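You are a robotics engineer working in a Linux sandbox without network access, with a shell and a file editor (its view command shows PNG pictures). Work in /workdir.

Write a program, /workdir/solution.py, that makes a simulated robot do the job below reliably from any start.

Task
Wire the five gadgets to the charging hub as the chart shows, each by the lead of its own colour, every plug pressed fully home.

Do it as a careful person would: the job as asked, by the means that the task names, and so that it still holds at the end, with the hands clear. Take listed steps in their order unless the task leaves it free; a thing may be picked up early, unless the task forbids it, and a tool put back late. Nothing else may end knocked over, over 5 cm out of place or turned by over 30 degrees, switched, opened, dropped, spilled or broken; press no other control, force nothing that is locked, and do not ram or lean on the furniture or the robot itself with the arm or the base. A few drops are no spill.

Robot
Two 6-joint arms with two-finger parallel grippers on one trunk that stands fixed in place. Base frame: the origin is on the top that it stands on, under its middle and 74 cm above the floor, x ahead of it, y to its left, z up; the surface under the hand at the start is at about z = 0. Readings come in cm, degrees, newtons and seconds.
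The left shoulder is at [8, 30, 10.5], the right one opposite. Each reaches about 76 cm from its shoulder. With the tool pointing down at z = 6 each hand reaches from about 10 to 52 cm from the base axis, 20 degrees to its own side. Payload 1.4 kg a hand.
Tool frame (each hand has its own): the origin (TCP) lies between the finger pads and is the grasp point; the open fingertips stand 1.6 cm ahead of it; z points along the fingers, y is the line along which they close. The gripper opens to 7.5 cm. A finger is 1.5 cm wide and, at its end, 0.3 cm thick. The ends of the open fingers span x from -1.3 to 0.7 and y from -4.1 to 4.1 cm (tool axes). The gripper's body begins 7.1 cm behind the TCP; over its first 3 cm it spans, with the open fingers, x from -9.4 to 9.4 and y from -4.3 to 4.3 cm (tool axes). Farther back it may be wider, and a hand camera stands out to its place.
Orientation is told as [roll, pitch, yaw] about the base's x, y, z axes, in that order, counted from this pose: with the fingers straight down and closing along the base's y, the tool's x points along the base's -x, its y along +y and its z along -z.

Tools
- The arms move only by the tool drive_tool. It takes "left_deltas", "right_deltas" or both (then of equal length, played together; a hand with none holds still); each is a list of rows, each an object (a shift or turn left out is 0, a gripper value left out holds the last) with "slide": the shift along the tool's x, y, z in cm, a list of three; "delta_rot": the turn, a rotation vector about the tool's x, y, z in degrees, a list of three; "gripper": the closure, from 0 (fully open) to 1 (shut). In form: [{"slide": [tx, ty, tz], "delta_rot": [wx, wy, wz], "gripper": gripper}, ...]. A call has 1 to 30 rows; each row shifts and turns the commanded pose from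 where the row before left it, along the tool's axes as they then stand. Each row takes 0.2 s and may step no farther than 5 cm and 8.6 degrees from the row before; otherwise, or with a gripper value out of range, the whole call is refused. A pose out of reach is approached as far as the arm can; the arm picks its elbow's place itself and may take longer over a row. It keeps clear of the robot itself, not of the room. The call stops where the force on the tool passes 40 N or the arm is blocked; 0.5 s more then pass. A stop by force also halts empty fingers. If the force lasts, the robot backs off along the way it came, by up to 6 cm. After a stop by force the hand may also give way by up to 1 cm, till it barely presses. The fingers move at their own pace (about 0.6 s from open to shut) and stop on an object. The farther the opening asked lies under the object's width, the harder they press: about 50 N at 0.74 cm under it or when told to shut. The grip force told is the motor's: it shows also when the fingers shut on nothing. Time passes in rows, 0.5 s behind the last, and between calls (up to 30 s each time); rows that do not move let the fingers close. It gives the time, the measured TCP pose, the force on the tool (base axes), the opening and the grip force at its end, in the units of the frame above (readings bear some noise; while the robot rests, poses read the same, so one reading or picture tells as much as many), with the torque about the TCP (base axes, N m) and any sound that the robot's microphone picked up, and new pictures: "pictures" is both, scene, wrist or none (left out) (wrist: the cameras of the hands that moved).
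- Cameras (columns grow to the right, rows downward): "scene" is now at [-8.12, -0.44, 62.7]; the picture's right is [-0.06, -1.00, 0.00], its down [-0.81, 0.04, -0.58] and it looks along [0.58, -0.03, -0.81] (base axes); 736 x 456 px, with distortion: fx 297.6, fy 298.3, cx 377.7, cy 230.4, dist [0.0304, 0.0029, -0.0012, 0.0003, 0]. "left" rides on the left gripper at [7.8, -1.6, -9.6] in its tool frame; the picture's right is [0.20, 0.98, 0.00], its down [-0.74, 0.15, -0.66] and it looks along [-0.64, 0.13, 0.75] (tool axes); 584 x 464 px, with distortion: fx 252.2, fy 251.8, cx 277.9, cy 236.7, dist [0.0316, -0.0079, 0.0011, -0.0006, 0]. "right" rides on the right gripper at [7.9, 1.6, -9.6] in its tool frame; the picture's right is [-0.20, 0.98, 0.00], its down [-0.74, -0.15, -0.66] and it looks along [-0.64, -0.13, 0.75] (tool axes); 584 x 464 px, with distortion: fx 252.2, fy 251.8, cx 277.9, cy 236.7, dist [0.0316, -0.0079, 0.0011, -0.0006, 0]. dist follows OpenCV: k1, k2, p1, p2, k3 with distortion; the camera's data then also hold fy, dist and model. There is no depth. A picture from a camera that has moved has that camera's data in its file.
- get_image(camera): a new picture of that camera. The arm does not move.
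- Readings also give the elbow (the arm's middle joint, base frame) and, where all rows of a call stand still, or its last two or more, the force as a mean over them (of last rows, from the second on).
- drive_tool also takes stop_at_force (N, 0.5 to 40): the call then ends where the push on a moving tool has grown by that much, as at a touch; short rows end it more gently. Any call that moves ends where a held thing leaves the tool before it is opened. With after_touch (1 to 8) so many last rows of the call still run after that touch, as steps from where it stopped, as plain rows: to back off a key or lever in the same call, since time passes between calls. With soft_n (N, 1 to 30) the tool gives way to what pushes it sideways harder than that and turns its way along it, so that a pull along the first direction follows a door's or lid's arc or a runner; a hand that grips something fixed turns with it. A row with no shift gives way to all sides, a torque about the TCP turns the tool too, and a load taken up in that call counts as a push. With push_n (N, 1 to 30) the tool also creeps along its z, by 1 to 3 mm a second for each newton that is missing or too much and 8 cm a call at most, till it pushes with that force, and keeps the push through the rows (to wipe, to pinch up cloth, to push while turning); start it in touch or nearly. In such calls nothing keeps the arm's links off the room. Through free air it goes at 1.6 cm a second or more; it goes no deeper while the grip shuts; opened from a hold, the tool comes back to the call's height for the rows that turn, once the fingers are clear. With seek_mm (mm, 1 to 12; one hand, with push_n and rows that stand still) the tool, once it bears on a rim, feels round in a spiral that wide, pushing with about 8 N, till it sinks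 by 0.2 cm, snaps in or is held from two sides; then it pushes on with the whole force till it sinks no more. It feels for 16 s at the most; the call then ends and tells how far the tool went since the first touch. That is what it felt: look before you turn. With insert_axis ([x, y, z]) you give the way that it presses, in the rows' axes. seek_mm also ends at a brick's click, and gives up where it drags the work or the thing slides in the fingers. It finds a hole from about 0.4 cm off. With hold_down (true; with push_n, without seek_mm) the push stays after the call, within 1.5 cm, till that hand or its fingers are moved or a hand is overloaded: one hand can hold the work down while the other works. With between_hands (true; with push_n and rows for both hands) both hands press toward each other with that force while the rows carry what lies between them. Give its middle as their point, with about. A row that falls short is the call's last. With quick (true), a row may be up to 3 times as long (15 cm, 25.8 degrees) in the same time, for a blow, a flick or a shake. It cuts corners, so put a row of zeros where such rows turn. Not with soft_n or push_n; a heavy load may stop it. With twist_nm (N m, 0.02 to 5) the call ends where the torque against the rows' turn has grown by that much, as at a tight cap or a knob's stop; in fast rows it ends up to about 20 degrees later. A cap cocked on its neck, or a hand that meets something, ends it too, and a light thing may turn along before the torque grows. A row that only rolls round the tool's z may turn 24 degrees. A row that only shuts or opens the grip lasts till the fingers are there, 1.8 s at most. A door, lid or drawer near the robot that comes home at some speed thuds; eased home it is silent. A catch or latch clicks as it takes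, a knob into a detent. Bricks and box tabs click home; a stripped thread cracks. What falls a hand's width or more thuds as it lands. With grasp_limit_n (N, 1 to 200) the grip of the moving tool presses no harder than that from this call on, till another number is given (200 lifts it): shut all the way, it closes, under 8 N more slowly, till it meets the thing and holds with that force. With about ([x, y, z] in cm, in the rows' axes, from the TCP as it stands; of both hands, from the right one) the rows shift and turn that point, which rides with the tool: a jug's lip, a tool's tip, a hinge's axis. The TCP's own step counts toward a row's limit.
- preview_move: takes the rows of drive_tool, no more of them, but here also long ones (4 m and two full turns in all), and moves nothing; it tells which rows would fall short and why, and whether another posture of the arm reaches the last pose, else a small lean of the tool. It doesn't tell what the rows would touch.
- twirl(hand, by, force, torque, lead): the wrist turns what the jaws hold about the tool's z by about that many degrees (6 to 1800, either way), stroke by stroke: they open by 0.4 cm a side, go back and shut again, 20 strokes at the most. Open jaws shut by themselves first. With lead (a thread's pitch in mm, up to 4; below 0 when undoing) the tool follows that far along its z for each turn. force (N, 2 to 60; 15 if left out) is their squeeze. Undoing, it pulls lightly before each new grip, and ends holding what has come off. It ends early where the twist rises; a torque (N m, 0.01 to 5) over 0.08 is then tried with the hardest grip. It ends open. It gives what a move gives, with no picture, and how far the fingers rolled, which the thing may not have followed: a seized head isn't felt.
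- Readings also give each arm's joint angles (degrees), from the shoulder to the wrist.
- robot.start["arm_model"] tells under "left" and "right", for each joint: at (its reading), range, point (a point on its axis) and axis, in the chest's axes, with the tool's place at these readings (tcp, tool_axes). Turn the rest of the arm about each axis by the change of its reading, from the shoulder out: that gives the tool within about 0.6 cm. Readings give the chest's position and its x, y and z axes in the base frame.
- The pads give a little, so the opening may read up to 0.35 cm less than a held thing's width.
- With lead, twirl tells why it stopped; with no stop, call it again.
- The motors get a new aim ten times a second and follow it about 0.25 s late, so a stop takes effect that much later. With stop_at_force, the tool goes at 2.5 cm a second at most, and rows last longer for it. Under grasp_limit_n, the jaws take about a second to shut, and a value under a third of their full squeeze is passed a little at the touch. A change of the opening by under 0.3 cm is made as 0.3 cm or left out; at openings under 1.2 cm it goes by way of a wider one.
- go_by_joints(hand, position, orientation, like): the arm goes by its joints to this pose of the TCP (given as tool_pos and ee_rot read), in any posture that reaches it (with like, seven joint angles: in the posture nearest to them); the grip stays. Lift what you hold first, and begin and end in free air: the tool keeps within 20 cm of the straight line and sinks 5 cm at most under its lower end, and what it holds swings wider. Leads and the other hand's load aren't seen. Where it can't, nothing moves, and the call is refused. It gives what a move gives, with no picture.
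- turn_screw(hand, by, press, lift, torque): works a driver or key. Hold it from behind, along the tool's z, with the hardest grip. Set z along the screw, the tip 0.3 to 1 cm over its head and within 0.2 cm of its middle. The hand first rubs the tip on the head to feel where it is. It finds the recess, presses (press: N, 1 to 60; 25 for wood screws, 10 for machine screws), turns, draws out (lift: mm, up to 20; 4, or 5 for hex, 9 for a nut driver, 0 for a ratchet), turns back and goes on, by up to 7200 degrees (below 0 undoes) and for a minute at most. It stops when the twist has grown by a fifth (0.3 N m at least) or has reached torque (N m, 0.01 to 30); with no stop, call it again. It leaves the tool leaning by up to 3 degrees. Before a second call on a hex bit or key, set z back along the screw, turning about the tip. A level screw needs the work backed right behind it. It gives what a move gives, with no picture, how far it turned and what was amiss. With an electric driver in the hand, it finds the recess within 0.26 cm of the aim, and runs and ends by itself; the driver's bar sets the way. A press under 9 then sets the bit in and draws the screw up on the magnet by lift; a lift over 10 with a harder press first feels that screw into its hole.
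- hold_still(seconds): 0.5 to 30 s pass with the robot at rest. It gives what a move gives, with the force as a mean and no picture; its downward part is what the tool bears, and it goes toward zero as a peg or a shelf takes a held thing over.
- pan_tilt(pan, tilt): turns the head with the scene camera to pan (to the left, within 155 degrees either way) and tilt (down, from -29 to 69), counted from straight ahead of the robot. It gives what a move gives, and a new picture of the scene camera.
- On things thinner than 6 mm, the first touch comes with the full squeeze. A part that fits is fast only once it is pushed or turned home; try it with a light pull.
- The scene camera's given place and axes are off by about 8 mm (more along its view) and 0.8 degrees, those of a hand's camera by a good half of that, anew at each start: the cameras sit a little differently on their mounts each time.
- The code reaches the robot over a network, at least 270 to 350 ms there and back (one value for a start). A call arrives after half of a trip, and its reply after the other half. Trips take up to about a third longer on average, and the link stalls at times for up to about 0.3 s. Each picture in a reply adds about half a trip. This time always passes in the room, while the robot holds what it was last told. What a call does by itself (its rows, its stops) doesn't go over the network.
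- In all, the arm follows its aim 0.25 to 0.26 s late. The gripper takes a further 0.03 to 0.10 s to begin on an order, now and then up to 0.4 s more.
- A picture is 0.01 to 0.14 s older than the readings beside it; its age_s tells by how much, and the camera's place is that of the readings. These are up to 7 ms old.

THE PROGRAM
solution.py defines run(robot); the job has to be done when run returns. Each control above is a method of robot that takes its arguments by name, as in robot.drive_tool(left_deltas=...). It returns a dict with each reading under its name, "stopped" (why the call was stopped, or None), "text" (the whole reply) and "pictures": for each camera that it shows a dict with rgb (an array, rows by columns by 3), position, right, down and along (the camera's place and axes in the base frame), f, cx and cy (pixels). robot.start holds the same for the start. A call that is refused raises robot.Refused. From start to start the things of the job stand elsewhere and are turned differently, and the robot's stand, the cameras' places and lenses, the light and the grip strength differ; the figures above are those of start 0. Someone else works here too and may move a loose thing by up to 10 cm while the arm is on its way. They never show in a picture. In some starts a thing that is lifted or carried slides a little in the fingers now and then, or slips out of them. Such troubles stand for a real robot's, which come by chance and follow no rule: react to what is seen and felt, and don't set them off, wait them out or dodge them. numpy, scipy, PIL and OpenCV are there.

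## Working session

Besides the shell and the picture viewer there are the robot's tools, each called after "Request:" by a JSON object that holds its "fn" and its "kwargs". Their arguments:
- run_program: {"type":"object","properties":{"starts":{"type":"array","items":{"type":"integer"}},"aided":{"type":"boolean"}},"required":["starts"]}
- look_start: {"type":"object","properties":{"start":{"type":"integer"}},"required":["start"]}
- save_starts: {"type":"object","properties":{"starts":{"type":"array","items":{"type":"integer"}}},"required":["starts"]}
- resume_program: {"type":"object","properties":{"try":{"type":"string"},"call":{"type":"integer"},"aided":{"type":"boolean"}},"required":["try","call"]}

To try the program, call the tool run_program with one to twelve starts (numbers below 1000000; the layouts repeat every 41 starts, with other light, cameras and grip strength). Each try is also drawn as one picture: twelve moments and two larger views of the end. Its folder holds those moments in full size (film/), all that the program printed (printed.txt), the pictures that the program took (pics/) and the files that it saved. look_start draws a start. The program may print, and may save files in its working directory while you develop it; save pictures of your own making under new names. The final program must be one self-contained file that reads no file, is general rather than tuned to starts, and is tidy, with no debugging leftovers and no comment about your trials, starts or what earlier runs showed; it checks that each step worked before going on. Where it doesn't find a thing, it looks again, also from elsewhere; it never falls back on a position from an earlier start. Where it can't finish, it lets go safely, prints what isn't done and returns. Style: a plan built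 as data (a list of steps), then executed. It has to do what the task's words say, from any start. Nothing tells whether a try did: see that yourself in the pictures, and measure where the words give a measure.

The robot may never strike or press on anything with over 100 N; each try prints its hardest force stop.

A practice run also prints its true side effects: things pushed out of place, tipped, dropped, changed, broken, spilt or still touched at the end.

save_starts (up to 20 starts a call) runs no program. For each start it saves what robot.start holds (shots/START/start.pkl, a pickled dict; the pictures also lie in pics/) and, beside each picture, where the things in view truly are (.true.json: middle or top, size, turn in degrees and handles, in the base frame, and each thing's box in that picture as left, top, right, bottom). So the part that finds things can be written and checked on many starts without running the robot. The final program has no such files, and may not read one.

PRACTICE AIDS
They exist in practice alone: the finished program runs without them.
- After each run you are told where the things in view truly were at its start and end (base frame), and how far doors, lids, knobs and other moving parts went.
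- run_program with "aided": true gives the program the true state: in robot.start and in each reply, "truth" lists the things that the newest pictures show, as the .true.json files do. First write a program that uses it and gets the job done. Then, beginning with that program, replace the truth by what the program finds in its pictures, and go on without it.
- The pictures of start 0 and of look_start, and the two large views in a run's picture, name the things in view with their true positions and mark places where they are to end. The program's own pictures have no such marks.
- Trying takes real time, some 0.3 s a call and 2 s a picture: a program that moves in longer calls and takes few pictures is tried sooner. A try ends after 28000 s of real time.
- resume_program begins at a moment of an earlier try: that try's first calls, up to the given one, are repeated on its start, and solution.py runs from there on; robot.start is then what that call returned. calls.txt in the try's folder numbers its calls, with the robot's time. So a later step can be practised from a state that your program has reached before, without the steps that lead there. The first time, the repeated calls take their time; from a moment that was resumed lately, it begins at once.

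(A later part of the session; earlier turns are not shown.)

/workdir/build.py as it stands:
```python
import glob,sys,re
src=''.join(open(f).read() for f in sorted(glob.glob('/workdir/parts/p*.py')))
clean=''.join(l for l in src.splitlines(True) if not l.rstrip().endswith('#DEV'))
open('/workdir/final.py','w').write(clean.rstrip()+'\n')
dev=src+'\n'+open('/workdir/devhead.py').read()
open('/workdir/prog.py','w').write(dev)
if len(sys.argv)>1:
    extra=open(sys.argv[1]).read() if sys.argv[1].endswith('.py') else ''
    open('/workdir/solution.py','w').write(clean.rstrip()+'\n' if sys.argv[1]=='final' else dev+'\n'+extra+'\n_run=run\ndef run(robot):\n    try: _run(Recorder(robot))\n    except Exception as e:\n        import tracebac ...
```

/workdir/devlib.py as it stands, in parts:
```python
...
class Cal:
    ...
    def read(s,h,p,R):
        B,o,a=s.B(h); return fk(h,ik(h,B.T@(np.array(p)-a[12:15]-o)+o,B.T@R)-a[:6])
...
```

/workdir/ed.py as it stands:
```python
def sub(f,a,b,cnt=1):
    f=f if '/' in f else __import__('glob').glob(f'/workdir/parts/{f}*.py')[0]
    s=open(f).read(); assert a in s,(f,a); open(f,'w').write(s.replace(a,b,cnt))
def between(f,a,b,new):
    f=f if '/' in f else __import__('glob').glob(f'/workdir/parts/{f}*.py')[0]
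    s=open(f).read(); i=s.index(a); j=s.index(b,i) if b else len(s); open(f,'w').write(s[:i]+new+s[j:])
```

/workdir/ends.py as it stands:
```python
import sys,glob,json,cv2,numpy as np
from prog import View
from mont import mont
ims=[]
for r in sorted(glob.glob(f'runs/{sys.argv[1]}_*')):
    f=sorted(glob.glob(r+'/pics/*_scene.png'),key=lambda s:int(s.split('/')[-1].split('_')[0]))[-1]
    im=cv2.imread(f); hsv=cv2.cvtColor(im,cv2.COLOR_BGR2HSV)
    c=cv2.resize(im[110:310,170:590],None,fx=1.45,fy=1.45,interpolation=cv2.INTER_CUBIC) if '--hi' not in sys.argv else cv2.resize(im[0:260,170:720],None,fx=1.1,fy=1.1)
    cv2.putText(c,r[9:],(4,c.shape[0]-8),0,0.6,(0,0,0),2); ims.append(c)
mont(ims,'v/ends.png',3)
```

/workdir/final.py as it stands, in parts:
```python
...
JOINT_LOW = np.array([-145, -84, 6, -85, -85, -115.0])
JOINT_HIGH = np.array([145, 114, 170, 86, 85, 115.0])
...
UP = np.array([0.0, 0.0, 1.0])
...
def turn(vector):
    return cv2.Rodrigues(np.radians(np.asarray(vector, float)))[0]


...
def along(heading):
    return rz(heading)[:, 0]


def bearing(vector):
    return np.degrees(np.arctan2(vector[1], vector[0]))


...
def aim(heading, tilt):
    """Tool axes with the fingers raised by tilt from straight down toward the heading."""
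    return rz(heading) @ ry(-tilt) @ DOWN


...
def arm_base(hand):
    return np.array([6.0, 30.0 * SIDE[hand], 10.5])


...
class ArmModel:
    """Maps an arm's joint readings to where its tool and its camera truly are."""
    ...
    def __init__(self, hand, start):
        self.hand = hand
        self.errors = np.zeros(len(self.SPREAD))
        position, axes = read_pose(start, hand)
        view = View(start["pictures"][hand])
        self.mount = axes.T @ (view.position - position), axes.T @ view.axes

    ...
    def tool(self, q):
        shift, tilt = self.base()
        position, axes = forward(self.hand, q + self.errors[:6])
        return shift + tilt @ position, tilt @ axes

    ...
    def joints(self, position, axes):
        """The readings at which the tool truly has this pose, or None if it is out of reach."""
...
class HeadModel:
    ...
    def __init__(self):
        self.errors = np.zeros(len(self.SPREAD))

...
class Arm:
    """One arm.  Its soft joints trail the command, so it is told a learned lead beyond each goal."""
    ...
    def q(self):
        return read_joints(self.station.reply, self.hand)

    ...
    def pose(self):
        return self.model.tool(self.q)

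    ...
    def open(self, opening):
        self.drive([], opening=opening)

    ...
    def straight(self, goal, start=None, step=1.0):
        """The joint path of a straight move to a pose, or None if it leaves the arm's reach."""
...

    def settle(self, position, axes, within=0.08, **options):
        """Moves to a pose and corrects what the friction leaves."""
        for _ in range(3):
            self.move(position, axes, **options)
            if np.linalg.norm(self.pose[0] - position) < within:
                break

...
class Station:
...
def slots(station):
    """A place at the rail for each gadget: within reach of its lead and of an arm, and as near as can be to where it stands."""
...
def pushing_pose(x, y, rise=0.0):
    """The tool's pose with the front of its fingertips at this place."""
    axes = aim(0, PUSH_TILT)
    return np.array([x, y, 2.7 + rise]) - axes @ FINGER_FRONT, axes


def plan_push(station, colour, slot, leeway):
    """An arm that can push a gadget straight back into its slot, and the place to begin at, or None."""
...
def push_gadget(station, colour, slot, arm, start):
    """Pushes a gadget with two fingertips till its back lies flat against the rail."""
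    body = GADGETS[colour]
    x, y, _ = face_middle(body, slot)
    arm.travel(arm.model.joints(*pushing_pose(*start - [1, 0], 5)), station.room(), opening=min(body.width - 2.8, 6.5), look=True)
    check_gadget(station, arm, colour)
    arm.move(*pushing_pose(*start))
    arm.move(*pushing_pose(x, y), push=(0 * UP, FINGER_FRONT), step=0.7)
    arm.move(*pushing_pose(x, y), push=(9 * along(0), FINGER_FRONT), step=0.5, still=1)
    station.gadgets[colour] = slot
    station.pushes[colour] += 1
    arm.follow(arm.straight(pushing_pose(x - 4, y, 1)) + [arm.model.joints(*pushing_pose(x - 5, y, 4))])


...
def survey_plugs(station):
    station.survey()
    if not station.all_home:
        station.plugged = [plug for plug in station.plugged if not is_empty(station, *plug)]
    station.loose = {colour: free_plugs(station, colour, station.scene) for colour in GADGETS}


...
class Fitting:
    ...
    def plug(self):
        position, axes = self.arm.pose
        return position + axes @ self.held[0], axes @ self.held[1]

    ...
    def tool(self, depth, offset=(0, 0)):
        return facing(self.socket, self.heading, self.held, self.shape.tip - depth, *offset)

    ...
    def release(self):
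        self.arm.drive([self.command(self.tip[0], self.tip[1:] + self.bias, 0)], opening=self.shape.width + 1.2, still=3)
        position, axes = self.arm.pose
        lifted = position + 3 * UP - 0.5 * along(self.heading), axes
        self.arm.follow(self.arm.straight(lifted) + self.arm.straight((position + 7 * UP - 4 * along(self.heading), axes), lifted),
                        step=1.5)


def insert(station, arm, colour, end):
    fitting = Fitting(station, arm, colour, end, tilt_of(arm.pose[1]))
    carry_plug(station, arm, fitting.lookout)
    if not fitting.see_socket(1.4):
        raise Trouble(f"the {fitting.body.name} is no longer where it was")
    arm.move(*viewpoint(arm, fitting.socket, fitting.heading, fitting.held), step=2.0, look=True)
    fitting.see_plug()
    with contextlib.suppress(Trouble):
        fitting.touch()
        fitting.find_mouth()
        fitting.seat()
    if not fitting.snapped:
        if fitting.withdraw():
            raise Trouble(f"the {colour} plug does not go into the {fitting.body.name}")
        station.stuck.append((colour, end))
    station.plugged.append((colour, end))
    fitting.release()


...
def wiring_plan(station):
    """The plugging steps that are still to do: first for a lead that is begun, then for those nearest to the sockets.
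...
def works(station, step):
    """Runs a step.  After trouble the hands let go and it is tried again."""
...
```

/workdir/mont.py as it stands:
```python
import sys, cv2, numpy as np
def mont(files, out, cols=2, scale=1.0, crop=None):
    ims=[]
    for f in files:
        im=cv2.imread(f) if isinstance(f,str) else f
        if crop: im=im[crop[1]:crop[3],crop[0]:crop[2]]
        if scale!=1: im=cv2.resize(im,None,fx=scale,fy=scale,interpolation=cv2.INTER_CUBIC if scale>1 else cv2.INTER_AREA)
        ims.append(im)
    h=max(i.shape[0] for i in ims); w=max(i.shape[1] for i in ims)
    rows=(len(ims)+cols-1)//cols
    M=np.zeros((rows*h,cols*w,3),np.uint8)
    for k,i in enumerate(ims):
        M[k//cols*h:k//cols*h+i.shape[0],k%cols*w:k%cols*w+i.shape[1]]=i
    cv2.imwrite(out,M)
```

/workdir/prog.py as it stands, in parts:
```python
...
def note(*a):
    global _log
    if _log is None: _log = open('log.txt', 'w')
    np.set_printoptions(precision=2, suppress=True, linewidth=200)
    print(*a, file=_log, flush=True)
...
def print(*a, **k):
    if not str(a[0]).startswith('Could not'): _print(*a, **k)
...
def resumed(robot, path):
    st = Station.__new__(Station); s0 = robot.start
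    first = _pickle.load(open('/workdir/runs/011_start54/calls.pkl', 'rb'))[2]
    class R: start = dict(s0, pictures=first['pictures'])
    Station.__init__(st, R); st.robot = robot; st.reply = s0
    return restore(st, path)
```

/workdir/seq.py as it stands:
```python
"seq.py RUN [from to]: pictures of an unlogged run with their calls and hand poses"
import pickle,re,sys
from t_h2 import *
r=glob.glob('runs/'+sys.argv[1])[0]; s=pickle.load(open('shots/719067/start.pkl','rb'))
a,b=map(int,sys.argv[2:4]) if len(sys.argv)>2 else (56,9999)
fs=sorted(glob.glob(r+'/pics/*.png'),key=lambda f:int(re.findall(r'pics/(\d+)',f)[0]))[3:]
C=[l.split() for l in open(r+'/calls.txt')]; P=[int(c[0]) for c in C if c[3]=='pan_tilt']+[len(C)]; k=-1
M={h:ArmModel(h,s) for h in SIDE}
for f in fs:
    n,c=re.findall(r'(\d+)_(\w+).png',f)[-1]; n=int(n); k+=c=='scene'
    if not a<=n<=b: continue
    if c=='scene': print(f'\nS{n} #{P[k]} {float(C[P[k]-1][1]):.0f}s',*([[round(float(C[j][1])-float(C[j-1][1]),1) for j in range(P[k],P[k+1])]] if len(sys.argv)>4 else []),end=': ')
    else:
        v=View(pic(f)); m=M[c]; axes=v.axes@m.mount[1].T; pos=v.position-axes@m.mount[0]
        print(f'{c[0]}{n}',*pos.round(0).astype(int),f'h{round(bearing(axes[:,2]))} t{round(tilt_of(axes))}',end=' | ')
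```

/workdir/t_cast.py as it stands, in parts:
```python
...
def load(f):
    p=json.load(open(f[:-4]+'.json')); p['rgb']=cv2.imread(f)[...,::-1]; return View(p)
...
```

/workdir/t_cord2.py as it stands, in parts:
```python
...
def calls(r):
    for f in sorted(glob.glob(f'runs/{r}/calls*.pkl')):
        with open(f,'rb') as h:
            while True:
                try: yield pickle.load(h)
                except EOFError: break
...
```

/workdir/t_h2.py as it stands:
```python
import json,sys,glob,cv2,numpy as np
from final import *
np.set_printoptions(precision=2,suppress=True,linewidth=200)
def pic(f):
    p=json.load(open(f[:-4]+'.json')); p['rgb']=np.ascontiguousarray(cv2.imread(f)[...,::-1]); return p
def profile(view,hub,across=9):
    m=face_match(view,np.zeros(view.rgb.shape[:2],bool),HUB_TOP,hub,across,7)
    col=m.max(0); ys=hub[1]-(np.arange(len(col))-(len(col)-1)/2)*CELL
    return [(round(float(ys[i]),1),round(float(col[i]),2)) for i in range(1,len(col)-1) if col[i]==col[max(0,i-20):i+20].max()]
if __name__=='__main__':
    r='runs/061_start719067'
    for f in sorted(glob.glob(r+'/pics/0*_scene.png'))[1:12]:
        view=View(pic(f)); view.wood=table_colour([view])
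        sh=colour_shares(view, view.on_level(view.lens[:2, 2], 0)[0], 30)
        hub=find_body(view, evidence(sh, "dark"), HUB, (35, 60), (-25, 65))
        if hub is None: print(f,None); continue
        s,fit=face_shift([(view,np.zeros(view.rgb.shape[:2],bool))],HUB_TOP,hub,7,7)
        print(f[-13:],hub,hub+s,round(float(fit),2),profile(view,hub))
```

View /workdir/runs/070_start351860/film.png

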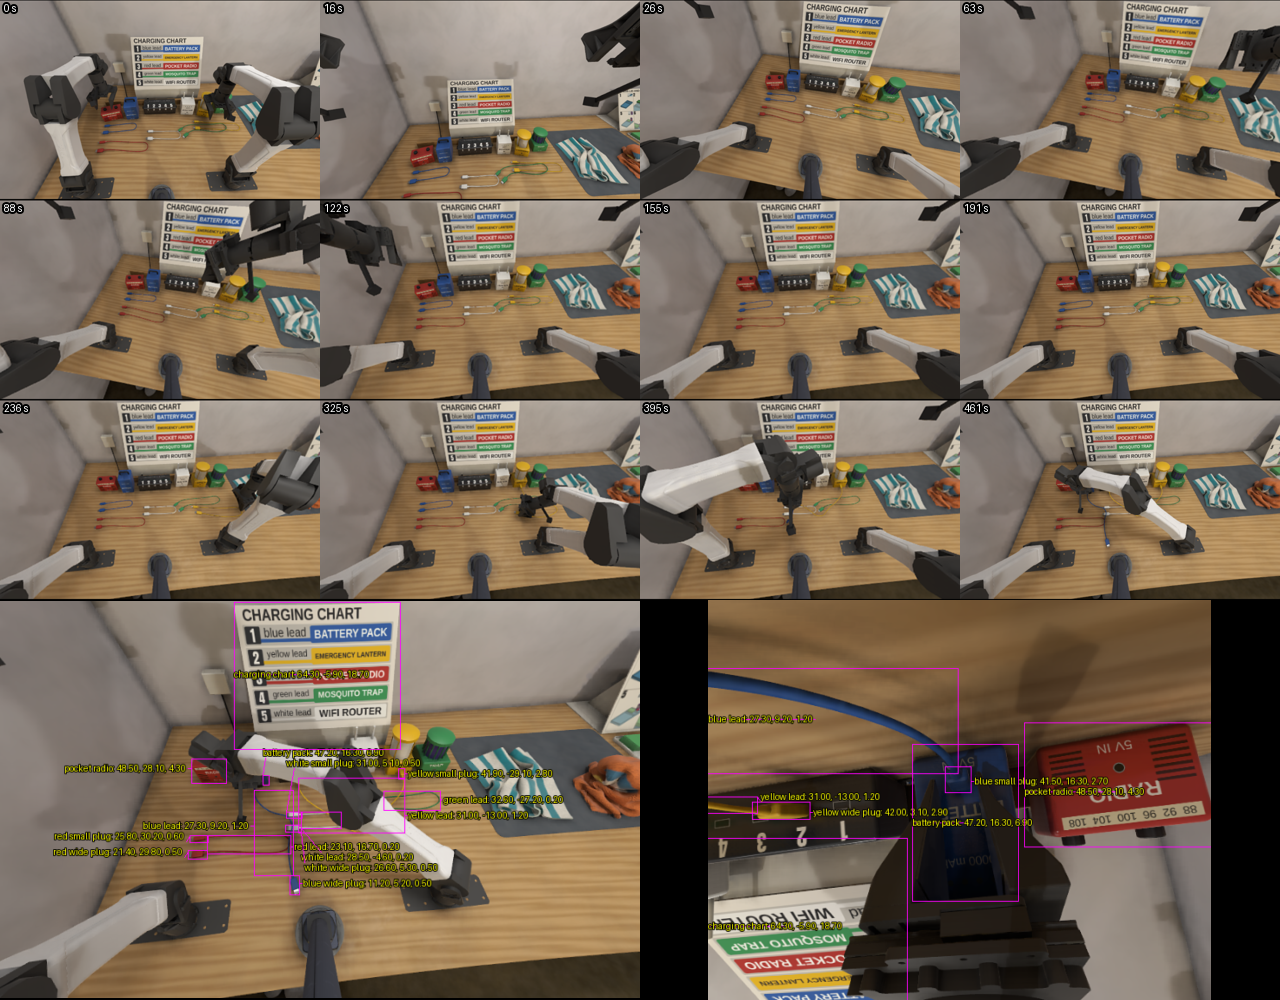

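```bash
cd /workdir && python3 - <<'E'
from ed import *
sub('p5','''    def settle(self, position''','''    def leave(self, *places, **options):
        """Goes away by way of these places.  At the edge of its reach the arm eases its wrist or cuts the corner."""
        position, axes = self.pose
        sideways = along(bearing(position - arm_base(self.hand)) + 90)
        path = []
        for start, end in zip((position, *places), places):
            for place in np.linspace(start, end, int(np.linalg.norm(end - start)) + 2)[1:]:
                choices = [self.model.joints(place, turn(-ease * sideways) @ axes) for ease in (0, 2, 4, 7, 10)]
                path += [q for q in choices if q is not None][:1]
        self.follow(path or [self.q], **options)

    def settle(self, position''')
sub('p7',"    arm.follow(arm.straight(pushing_pose(x - 4, y, 1)) + [arm.model.joints(*pushing_pose(x - 5, y, 4))])","    arm.leave(pushing_pose(x - 4, y, 1)[0], pushing_pose(x - 5, y, 4)[0])")
s=open('parts/p8b_plugs.py').read()
a=s.index("        lifted = position + 3 * UP"); b=s.index("\n\n\ndef insert")
s=s[:a]+"        self.arm.leave(position + 3 * UP - 0.5 * along(self.heading), position + 7 * UP - 4 * along(self.heading), step=1.5)"+s[b:]
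open('parts/p8b_plugs.py','w').write(s)
E
python3 build.py final; python3 t_unused.py; diff final_070.py final.py; cp final.py final_071.py; sed -n '392,402p;484,500p;645,655p' parts/p8a_leads.py; sed -n 138,150p parts/p6_station.py
cat > t_lv.py <<'E'
import pickle
from final import *
s=pickle.load(open('shots/719067/start.pkl','rb'))
m=ArmModel('right',s); print(JOINT_LOW,JOINT_HIGH)
class A:
    hand='right'; model=m
    def follow(self,path,**o): self.path=path
for y in (0,14,15,16,17,18,19):
  for t in (40,41):
    a=A(); a.pose=np.array([40.,y,4]),aim(0,t); a.q=m.joints(*a.pose)
    if a.q is None: print(y,t,'out'); continue
    p=a.pose[0]; l=p+[-.5,0,3],a.pose[1]; old=Arm.straight(a,l),Arm.straight(a,(p+[-4,0,7],l[1]),l)
    Arm.leave(a,l[0],p+[-4,0,7])
    print(y,t,a.q.round(0),[o is None for o in old],len(a.path),None if None in [o and 1 for o in old] else np.allclose(old[0]+old[1],a.path),m.tool(a.path[-1])[0].round(1))
E
python3 t_lv.py
cat > x.py <<'E'
def run(robot):
    st = Station.__new__(Station); s0 = robot.start
    first = _pickle.load(open('/workdir/runs/011_start54/calls.pkl', 'rb'))[2]
    class R: start = dict(s0, pictures=first['pictures'])
    Station.__init__(st, R); st.robot = robot; st.reply = s0
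    arm=[a for a in st.arms if a.hand=='right'][0]
    arm.parked=False; arm.told=arm.q+arm.middle_lead
    p,axes=arm.pose
    print('q',arm.q.round(1),'old path missing',arm.straight((p+[-.5,0,3],axes)) is None,p)
    arm.leave(p+[-.5,0,3],p+[-4,0,7],step=1.5); print('moved',arm.pose[0]-p,arm.q.round(1))
E
python3 build.py x.py
```

```text
unused def run
unused local release {'axes'}
unused attrs set()
longest 145
1111a1112,1122
>     def leave(self, *places, **options):
>         """Goes away by way of these places.  At the edge of its reach the arm eases its wrist or cuts the corner."""
>         position, axes = self.pose
>         sideways = along(bearing(position - arm_base(self.hand)) + 90)
>         path = []
>         for start, end in zip((position, *places), places):
>             for place in np.linspace(start, end, int(np.linalg.norm(end - start)) + 2)[1:]:
>                 choices = [self.model.joints(place, turn(-ease * sideways) @ axes) for ease in (0, 2, 4, 7, 10)]
>                 path += [q for q in choices if q is not None][:1]
>         self.follow(path or [self.q], **options)
> 
1581c1592
<     arm.follow(arm.straight(pushing_pose(x - 4, y, 1)) + [arm.model.joints(*pushing_pose(x - 5, y, 4))])
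---
>     arm.leave(pushing_pose(x - 4, y, 1)[0], pushing_pose(x - 5, y, 4)[0])
2534,2536c2545
<         lifted = position + 3 * UP - 0.5 * along(self.heading), axes
<         self.arm.follow(self.arm.straight(lifted) + self.arm.straight((position + 7 * UP - 4 * along(self.heading), axes), lifted),
<                         step=1.5)
---
>         self.arm.leave(position + 3 * UP - 0.5 * along(self.heading), position + 7 * UP - 4 * along(self.heading), step=1.5)
    arm.move(*tool_at(pose, hold, HOVER), step=2.0)


def carry_plug(station, arm, goal):
    position, axes = arm.pose
    lifted = position + max(CARRY + 1.7 - position[2], 0) * UP, axes
    path = arm.level_route(lifted, goal, station.room(), arm.opening, (0, 4))
    if path is None:
        raise Trouble(f"the {arm.hand} arm has no low way for the plug")
    arm.follow((arm.straight(lifted) or []) + path, step=2.5, look=True)

    path = []
    for a, b in zip(stops, stops[1:]):
        for stop in np.linspace(a, b, int(np.linalg.norm((b - a) / [2, 2, 6, 2])) + 2)[1:]:
            position, axes = tool_at(stop, hold, stop[3])
            spot = stop[[0, 1, 3]]
            leans = (turn(-lean * along(bearing(spot - arm_base(arm.hand)) + 90)) for lean in np.arange(0, min(6 + 3 * spot[2], 60), 3))
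            joints = (arm.model.joints(spot + lean @ (position - spot), lean @ axes) for lean in leans)
            path.append(next((q for q in joints if q is not None), None))
            if path[-1] is None or len(path) > 1 and abs(path[-1] - path[-2]).max() > 30:
                return None
    return path


def lay_out_goals(station, colour, end, plugs, frame, spot):
    """Poses for a hairpin's frame with both plugs on bare table and the first one near its socket, the best first."""
    socket = station.socket(colour, end)[2]
    goals = np.array(list(itertools.product(np.arange(station.hub[0] - 11, 16, -2.5), socket[1] + np.arange(-15, 31, 2.5),
    room = station.room(floor=-5)
    for spot in (spot for spot in spots if is_free(station, colour, spot)):
        holds = list(grips(station, spot, 0, tilts=CORD_TILTS))
        for shift, (arm, hold) in itertools.product(pulls(station, colour, end, pose, spot) if holds else (), holds):
            path = arm.straight(tool_at(spot + shift, hold, 1.2), tool_at(spot, hold, 1.2))
            if arm.is_clear(path, room, 0.2, 1.0) and can_take(arm, spot + shift, hold, room):
                note("TUG", colour, end, pose, spot, shift, arm.hand, hold[1][:, 2])  #DEV
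                take_cord(station, arm, colour, spot, hold)
                arm.follow(path, step=1.0)
                set_down(arm, spot + shift, hold, CORD_OPENING)
                return True
        for arm in self.arms:
            toward = np.clip(bearing(self.hub - arm_base(arm.hand)), -48, 48)
            for swing, reach, height, heading, tilt in TOUR:
                place = arm_base(arm.hand) * [1, 1, 0] + reach * along(toward + swing)
                goals = [arm.model.joints(place + (height + rise) * UP, aim(toward + swing + heading, tilt))
                         for rise in (0, 5, 10)]
                goals = [q for q in goals if q is not None and room.clearance(arm, q, OPENING) > 1.5]
                if goals:
                    arm.travel(goals[0], room, look=True)
                    shots.append((arm.model, arm.q, arm.look()[0].picture))
            arm.park(room)
        agreeing = calibrate(shots)
        note("calibrated", agreeing, *(m.errors for m in (self.head, *(a.model for a in self.arms))))  #DEV
[-145.  -84.    6.  -85.  -85. -115.] [145. 114. 170.  86.  85. 115.]
0 40 [48. 24. 99. 27. 29. 41.] [False, False] 10 True [36. -0. 11.]
0 41 [ 49.  24. 100.  26.  29.  41.] [False, False] 10 True [36. -0. 11.]
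14 40 [59. 54. 50. 53. 33. 52.] [False, False] 10 True [36. 14. 11.]
14 41 [59. 53. 51. 52. 34. 51.] [False, False] 10 True [36. 14. 11.]
15 40 [59. 57. 43. 57. 34. 52.] [False, False] 10 True [36. 15. 11.]
15 41 [60. 56. 45. 55. 34. 52.] [False, False] 10 True [36. 15. 11.]
16 40 [60. 62. 34. 61. 34. 53.] [True, True] 10 None [36. 16. 11.]
16 41 [60. 61. 37. 59. 35. 53.] [True, True] 10 None [36. 16. 11.]
17 40 out
17 41 out
18 40 out
18 41 out
19 40 out
19 41 out
```

```bash
cd /workdir && python3 - <<'E'
from ed import *
sub('p8b',"        position, axes = self.arm.pose\n        self.arm.leave(","        position = self.arm.pose[0]\n        self.arm.leave(")
E
python3 build.py final; python3 t_unused.py; cp final.py final_071.py; python3 build.py x.py
```

```text
unused def run
unused attrs set()
longest 145
```

Request:
{"fn": "resume_program", "kwargs": {"try": "070_start351860", "call": 170}}

```text
start 351860: the program ran to its end; ended at 463 s after 1 calls; force stops 0; side effects: none; picture: runs/071_start351860/film.png
truly, at the start (base frame, cm): red lead middle [23.1, 16.7, 0.2]; red wide plug middle [21.4, 29.8, 0.5], turned 5.0 degrees; red small plug middle [25.8, 30.2, 0.6], turned 5.0 degrees; blue lead middle [34.5, 20.5, 0.2]; blue wide plug middle [31.5, 30.1, 0.5], turned 5.0 degrees; blue small plug middle [35.9, 30.3, 0.5], turned 5.0 degrees; white lead middle [28.5, -4.6, 0.2]; white wide plug middle [26.6, 5.3, 0.5], turned -2.0 degrees; white small plug middle [31.0, 5.1, 0.5], turned -2.0 degrees; yellow lead middle [32.9, -35.9, 0.2]; yellow wide plug middle [32.0, -21.9, 0.5], turned -5.0 degrees; yellow small plug middle [36.4, -22.3, 0.6], turned -5.0 degrees; green lead middle [32.3, -27.1, 0.3]; green wide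 plug middle [27.8, -14.5, 0.5], turned 37.0 degrees; green small plug middle [31.4, -11.9, 0.5], turned 37.0 degrees; pocket radio middle [42.7, 28.1, 4.3], turned -77.0 degrees
truly, at the end (base frame, cm): red lead middle [23.1, 16.7, 0.2]; red wide plug middle [21.4, 29.8, 0.5], turned 5.0 degrees; red small plug middle [25.8, 30.2, 0.6], turned 5.0 degrees; blue lead middle [27.3, 9.2, 1.2]; blue wide plug middle [11.2, 5.2, 0.5], turned 103.0 degrees; blue small plug middle [41.5, 16.3, 2.7], turned -89.0 degrees; white lead middle [28.5, -4.6, 0.2]; white wide plug middle [26.6, 5.3, 0.5], turned -2.0 degrees; white small plug middle [31.0, 5.1, 0.5], turned -2.0 degrees; yellow lead middle [31.0, -13.0, 1.2]; yellow wide plug middle [42.0, 3.1, 2.9], turned -90.0 degrees; yellow small plug middle [41.9, -29.1, 2.8], turned -91.0 degrees; green lead middle [32.6, -27.2, 0.2]; battery pack middle [47.2, 16.3, 6.9], turned -90.0 degrees; pocket radio middle [48.5, 28.1, 4.3], turned -90.0 degrees; charging chart middle [64.3, -5.9, 18.7], turned -91.0 degrees
q [59.5 61.2 35.2 59.6 34.7 52.7] old path missing True [40.63639138 15.85122835  4.31721976]
moved [-4.1   0.17  7.18] [63.5 56.3 28.1 71.9 36.1 57.1]
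```

```bash
cd /workdir && cp final_071.py solution.py; python3 ends.py 070; timeout 60 python3 seq.py 070_start848979 56 130 | cut -c1-200
```

```text
S56 #43 104s: 
S57 #44 111s: l60 37 42 8 h1 t45 | r71 36 -12 8 h0 t45 | r78 30 -24 8 h1 t45 | 
S88 #68 176s: l90 37 30 16 h-8 t65 | l108 38 31 8 h2 t45 | 
S118 #93 232s: l120 41 13 18 h-95 t29 | 
```

View /workdir/v/ends.png

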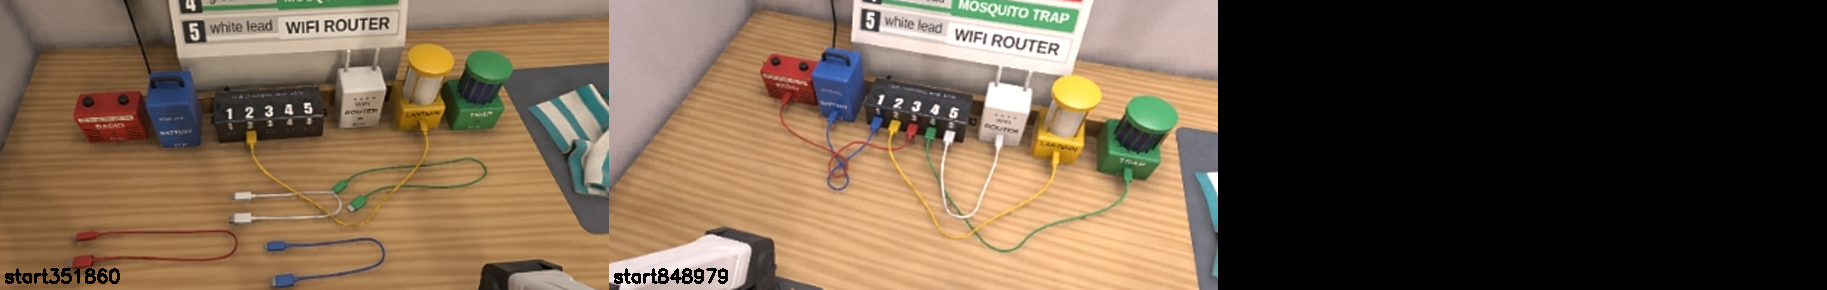

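```bash
cd /workdir && cat > x.py <<'E'
def run(robot):
    station = resumed(robot, '/workdir/runs/056_start437/state85.pkl')
    survey_plugs(station); slot=slots(station)['green']
    push_gadget(station,'green',slot,*plan_push(station,'green',slot,2.2))
    step=wiring_plan(station)[0]; print(step.title, works(station,step)); survey_plugs(station); print(station.plugged, station.snaps)
E
python3 build.py x.py
```

```text
(no output)
```

Request:
{"fn": "resume_program", "kwargs": {"try": "056_start437", "call": 85}}

```text
start 437: the program ran to its end; ended at 424 s after 69 calls; force stops 0; side effects: hub lead yellow is still touched; picture: runs/072_start437/film.png
truly, at the start (base frame, cm): red lead middle [31.8, 32.4, 0.2]; red wide plug middle [32.7, 42.1, 0.5], turned 32.0 degrees; red small plug middle [36.5, 44.5, 0.6], turned 32.0 degrees; blue lead middle [30.2, 16.8, 0.2]; blue wide plug middle [30.9, 26.9, 0.5], turned -17.0 degrees; blue small plug middle [35.1, 25.5, 0.5], turned -17.0 degrees; white lead middle [35.8, -1.8, 0.2]; white wide plug middle [33.6, 8.1, 0.5], turned 0.0 degrees; white small plug middle [38.0, 8.0, 0.5], turned 0.0 degrees; yellow lead middle [24.3, -31.2, 0.4]; yellow wide plug middle [18.7, -18.3, 0.5], turned 15.0 degrees; yellow small plug middle [23.0, -17.2, 0.6], turned 14.0 degrees; green lead middle [28.1, -24.6, 0.3]; green wide plug middle [31.4, -10.1, 0.5], turned -21.0 degrees; green small plug middle [35.5, -11.6, 0.5], turned -21.0 degrees; pocket radio middle [44.1, 33.7, 4.3], turned -99.0 degrees
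truly, at the end (base frame, cm): red lead middle [31.8, 32.4, 0.2]; red wide plug middle [32.7, 42.1, 0.5], turned 32.0 degrees; red small plug middle [36.5, 44.5, 0.6], turned 32.0 degrees; blue lead middle [30.2, 16.8, 0.2]; blue wide plug middle [30.9, 26.9, 0.5], turned -17.0 degrees; blue small plug middle [35.1, 25.5, 0.5], turned -17.0 degrees; white lead middle [17.4, -3.4, 0.2]; white wide plug middle [25.8, 3.2, 0.5], turned -62.0 degrees; white small plug middle [26.8, -2.0, 0.5], turned -64.0 degrees; yellow lead middle [18.3, -36.5, 0.4]; yellow wide plug middle [26.8, -33.9, 0.5], turned -128.0 degrees; yellow small plug middle [32.5, -31.2, 0.7], turned -47.0 degrees; green lead middle [25.6, -22.7, 0.6]; green wide plug middle [34.1, -4.1, 0.5], turned -47.0 degrees; green small plug middle [41.2, -34.1, 2.8], turned -90.0 degrees
plug the green lead into the mosquito trap True
[('green', 'gadget')] 1
```

```bash
cd /workdir && python3 build.py final && cmp solution.py final_071.py && python3 t_unused.py; python3 -c "import solution; print(solution.run)"; grep -c "DEV\|note(\|pickle\|/workdir" solution.py; tail -8 solution.py
```

```text
unused def run
unused attrs set()
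longest 145
<function run at 0x7f58cc23ff60>
0

def run(robot):
    station = Station(robot)
    if all(works(station, step) for step in PREPARATION):
        undone = [step.title for step in wire(station)]
    else:
        undone = ["wire the gadgets"]
    print("Not done: " + "; ".join(undone) if undone else "All five gadgets are wired to the hub.")
```

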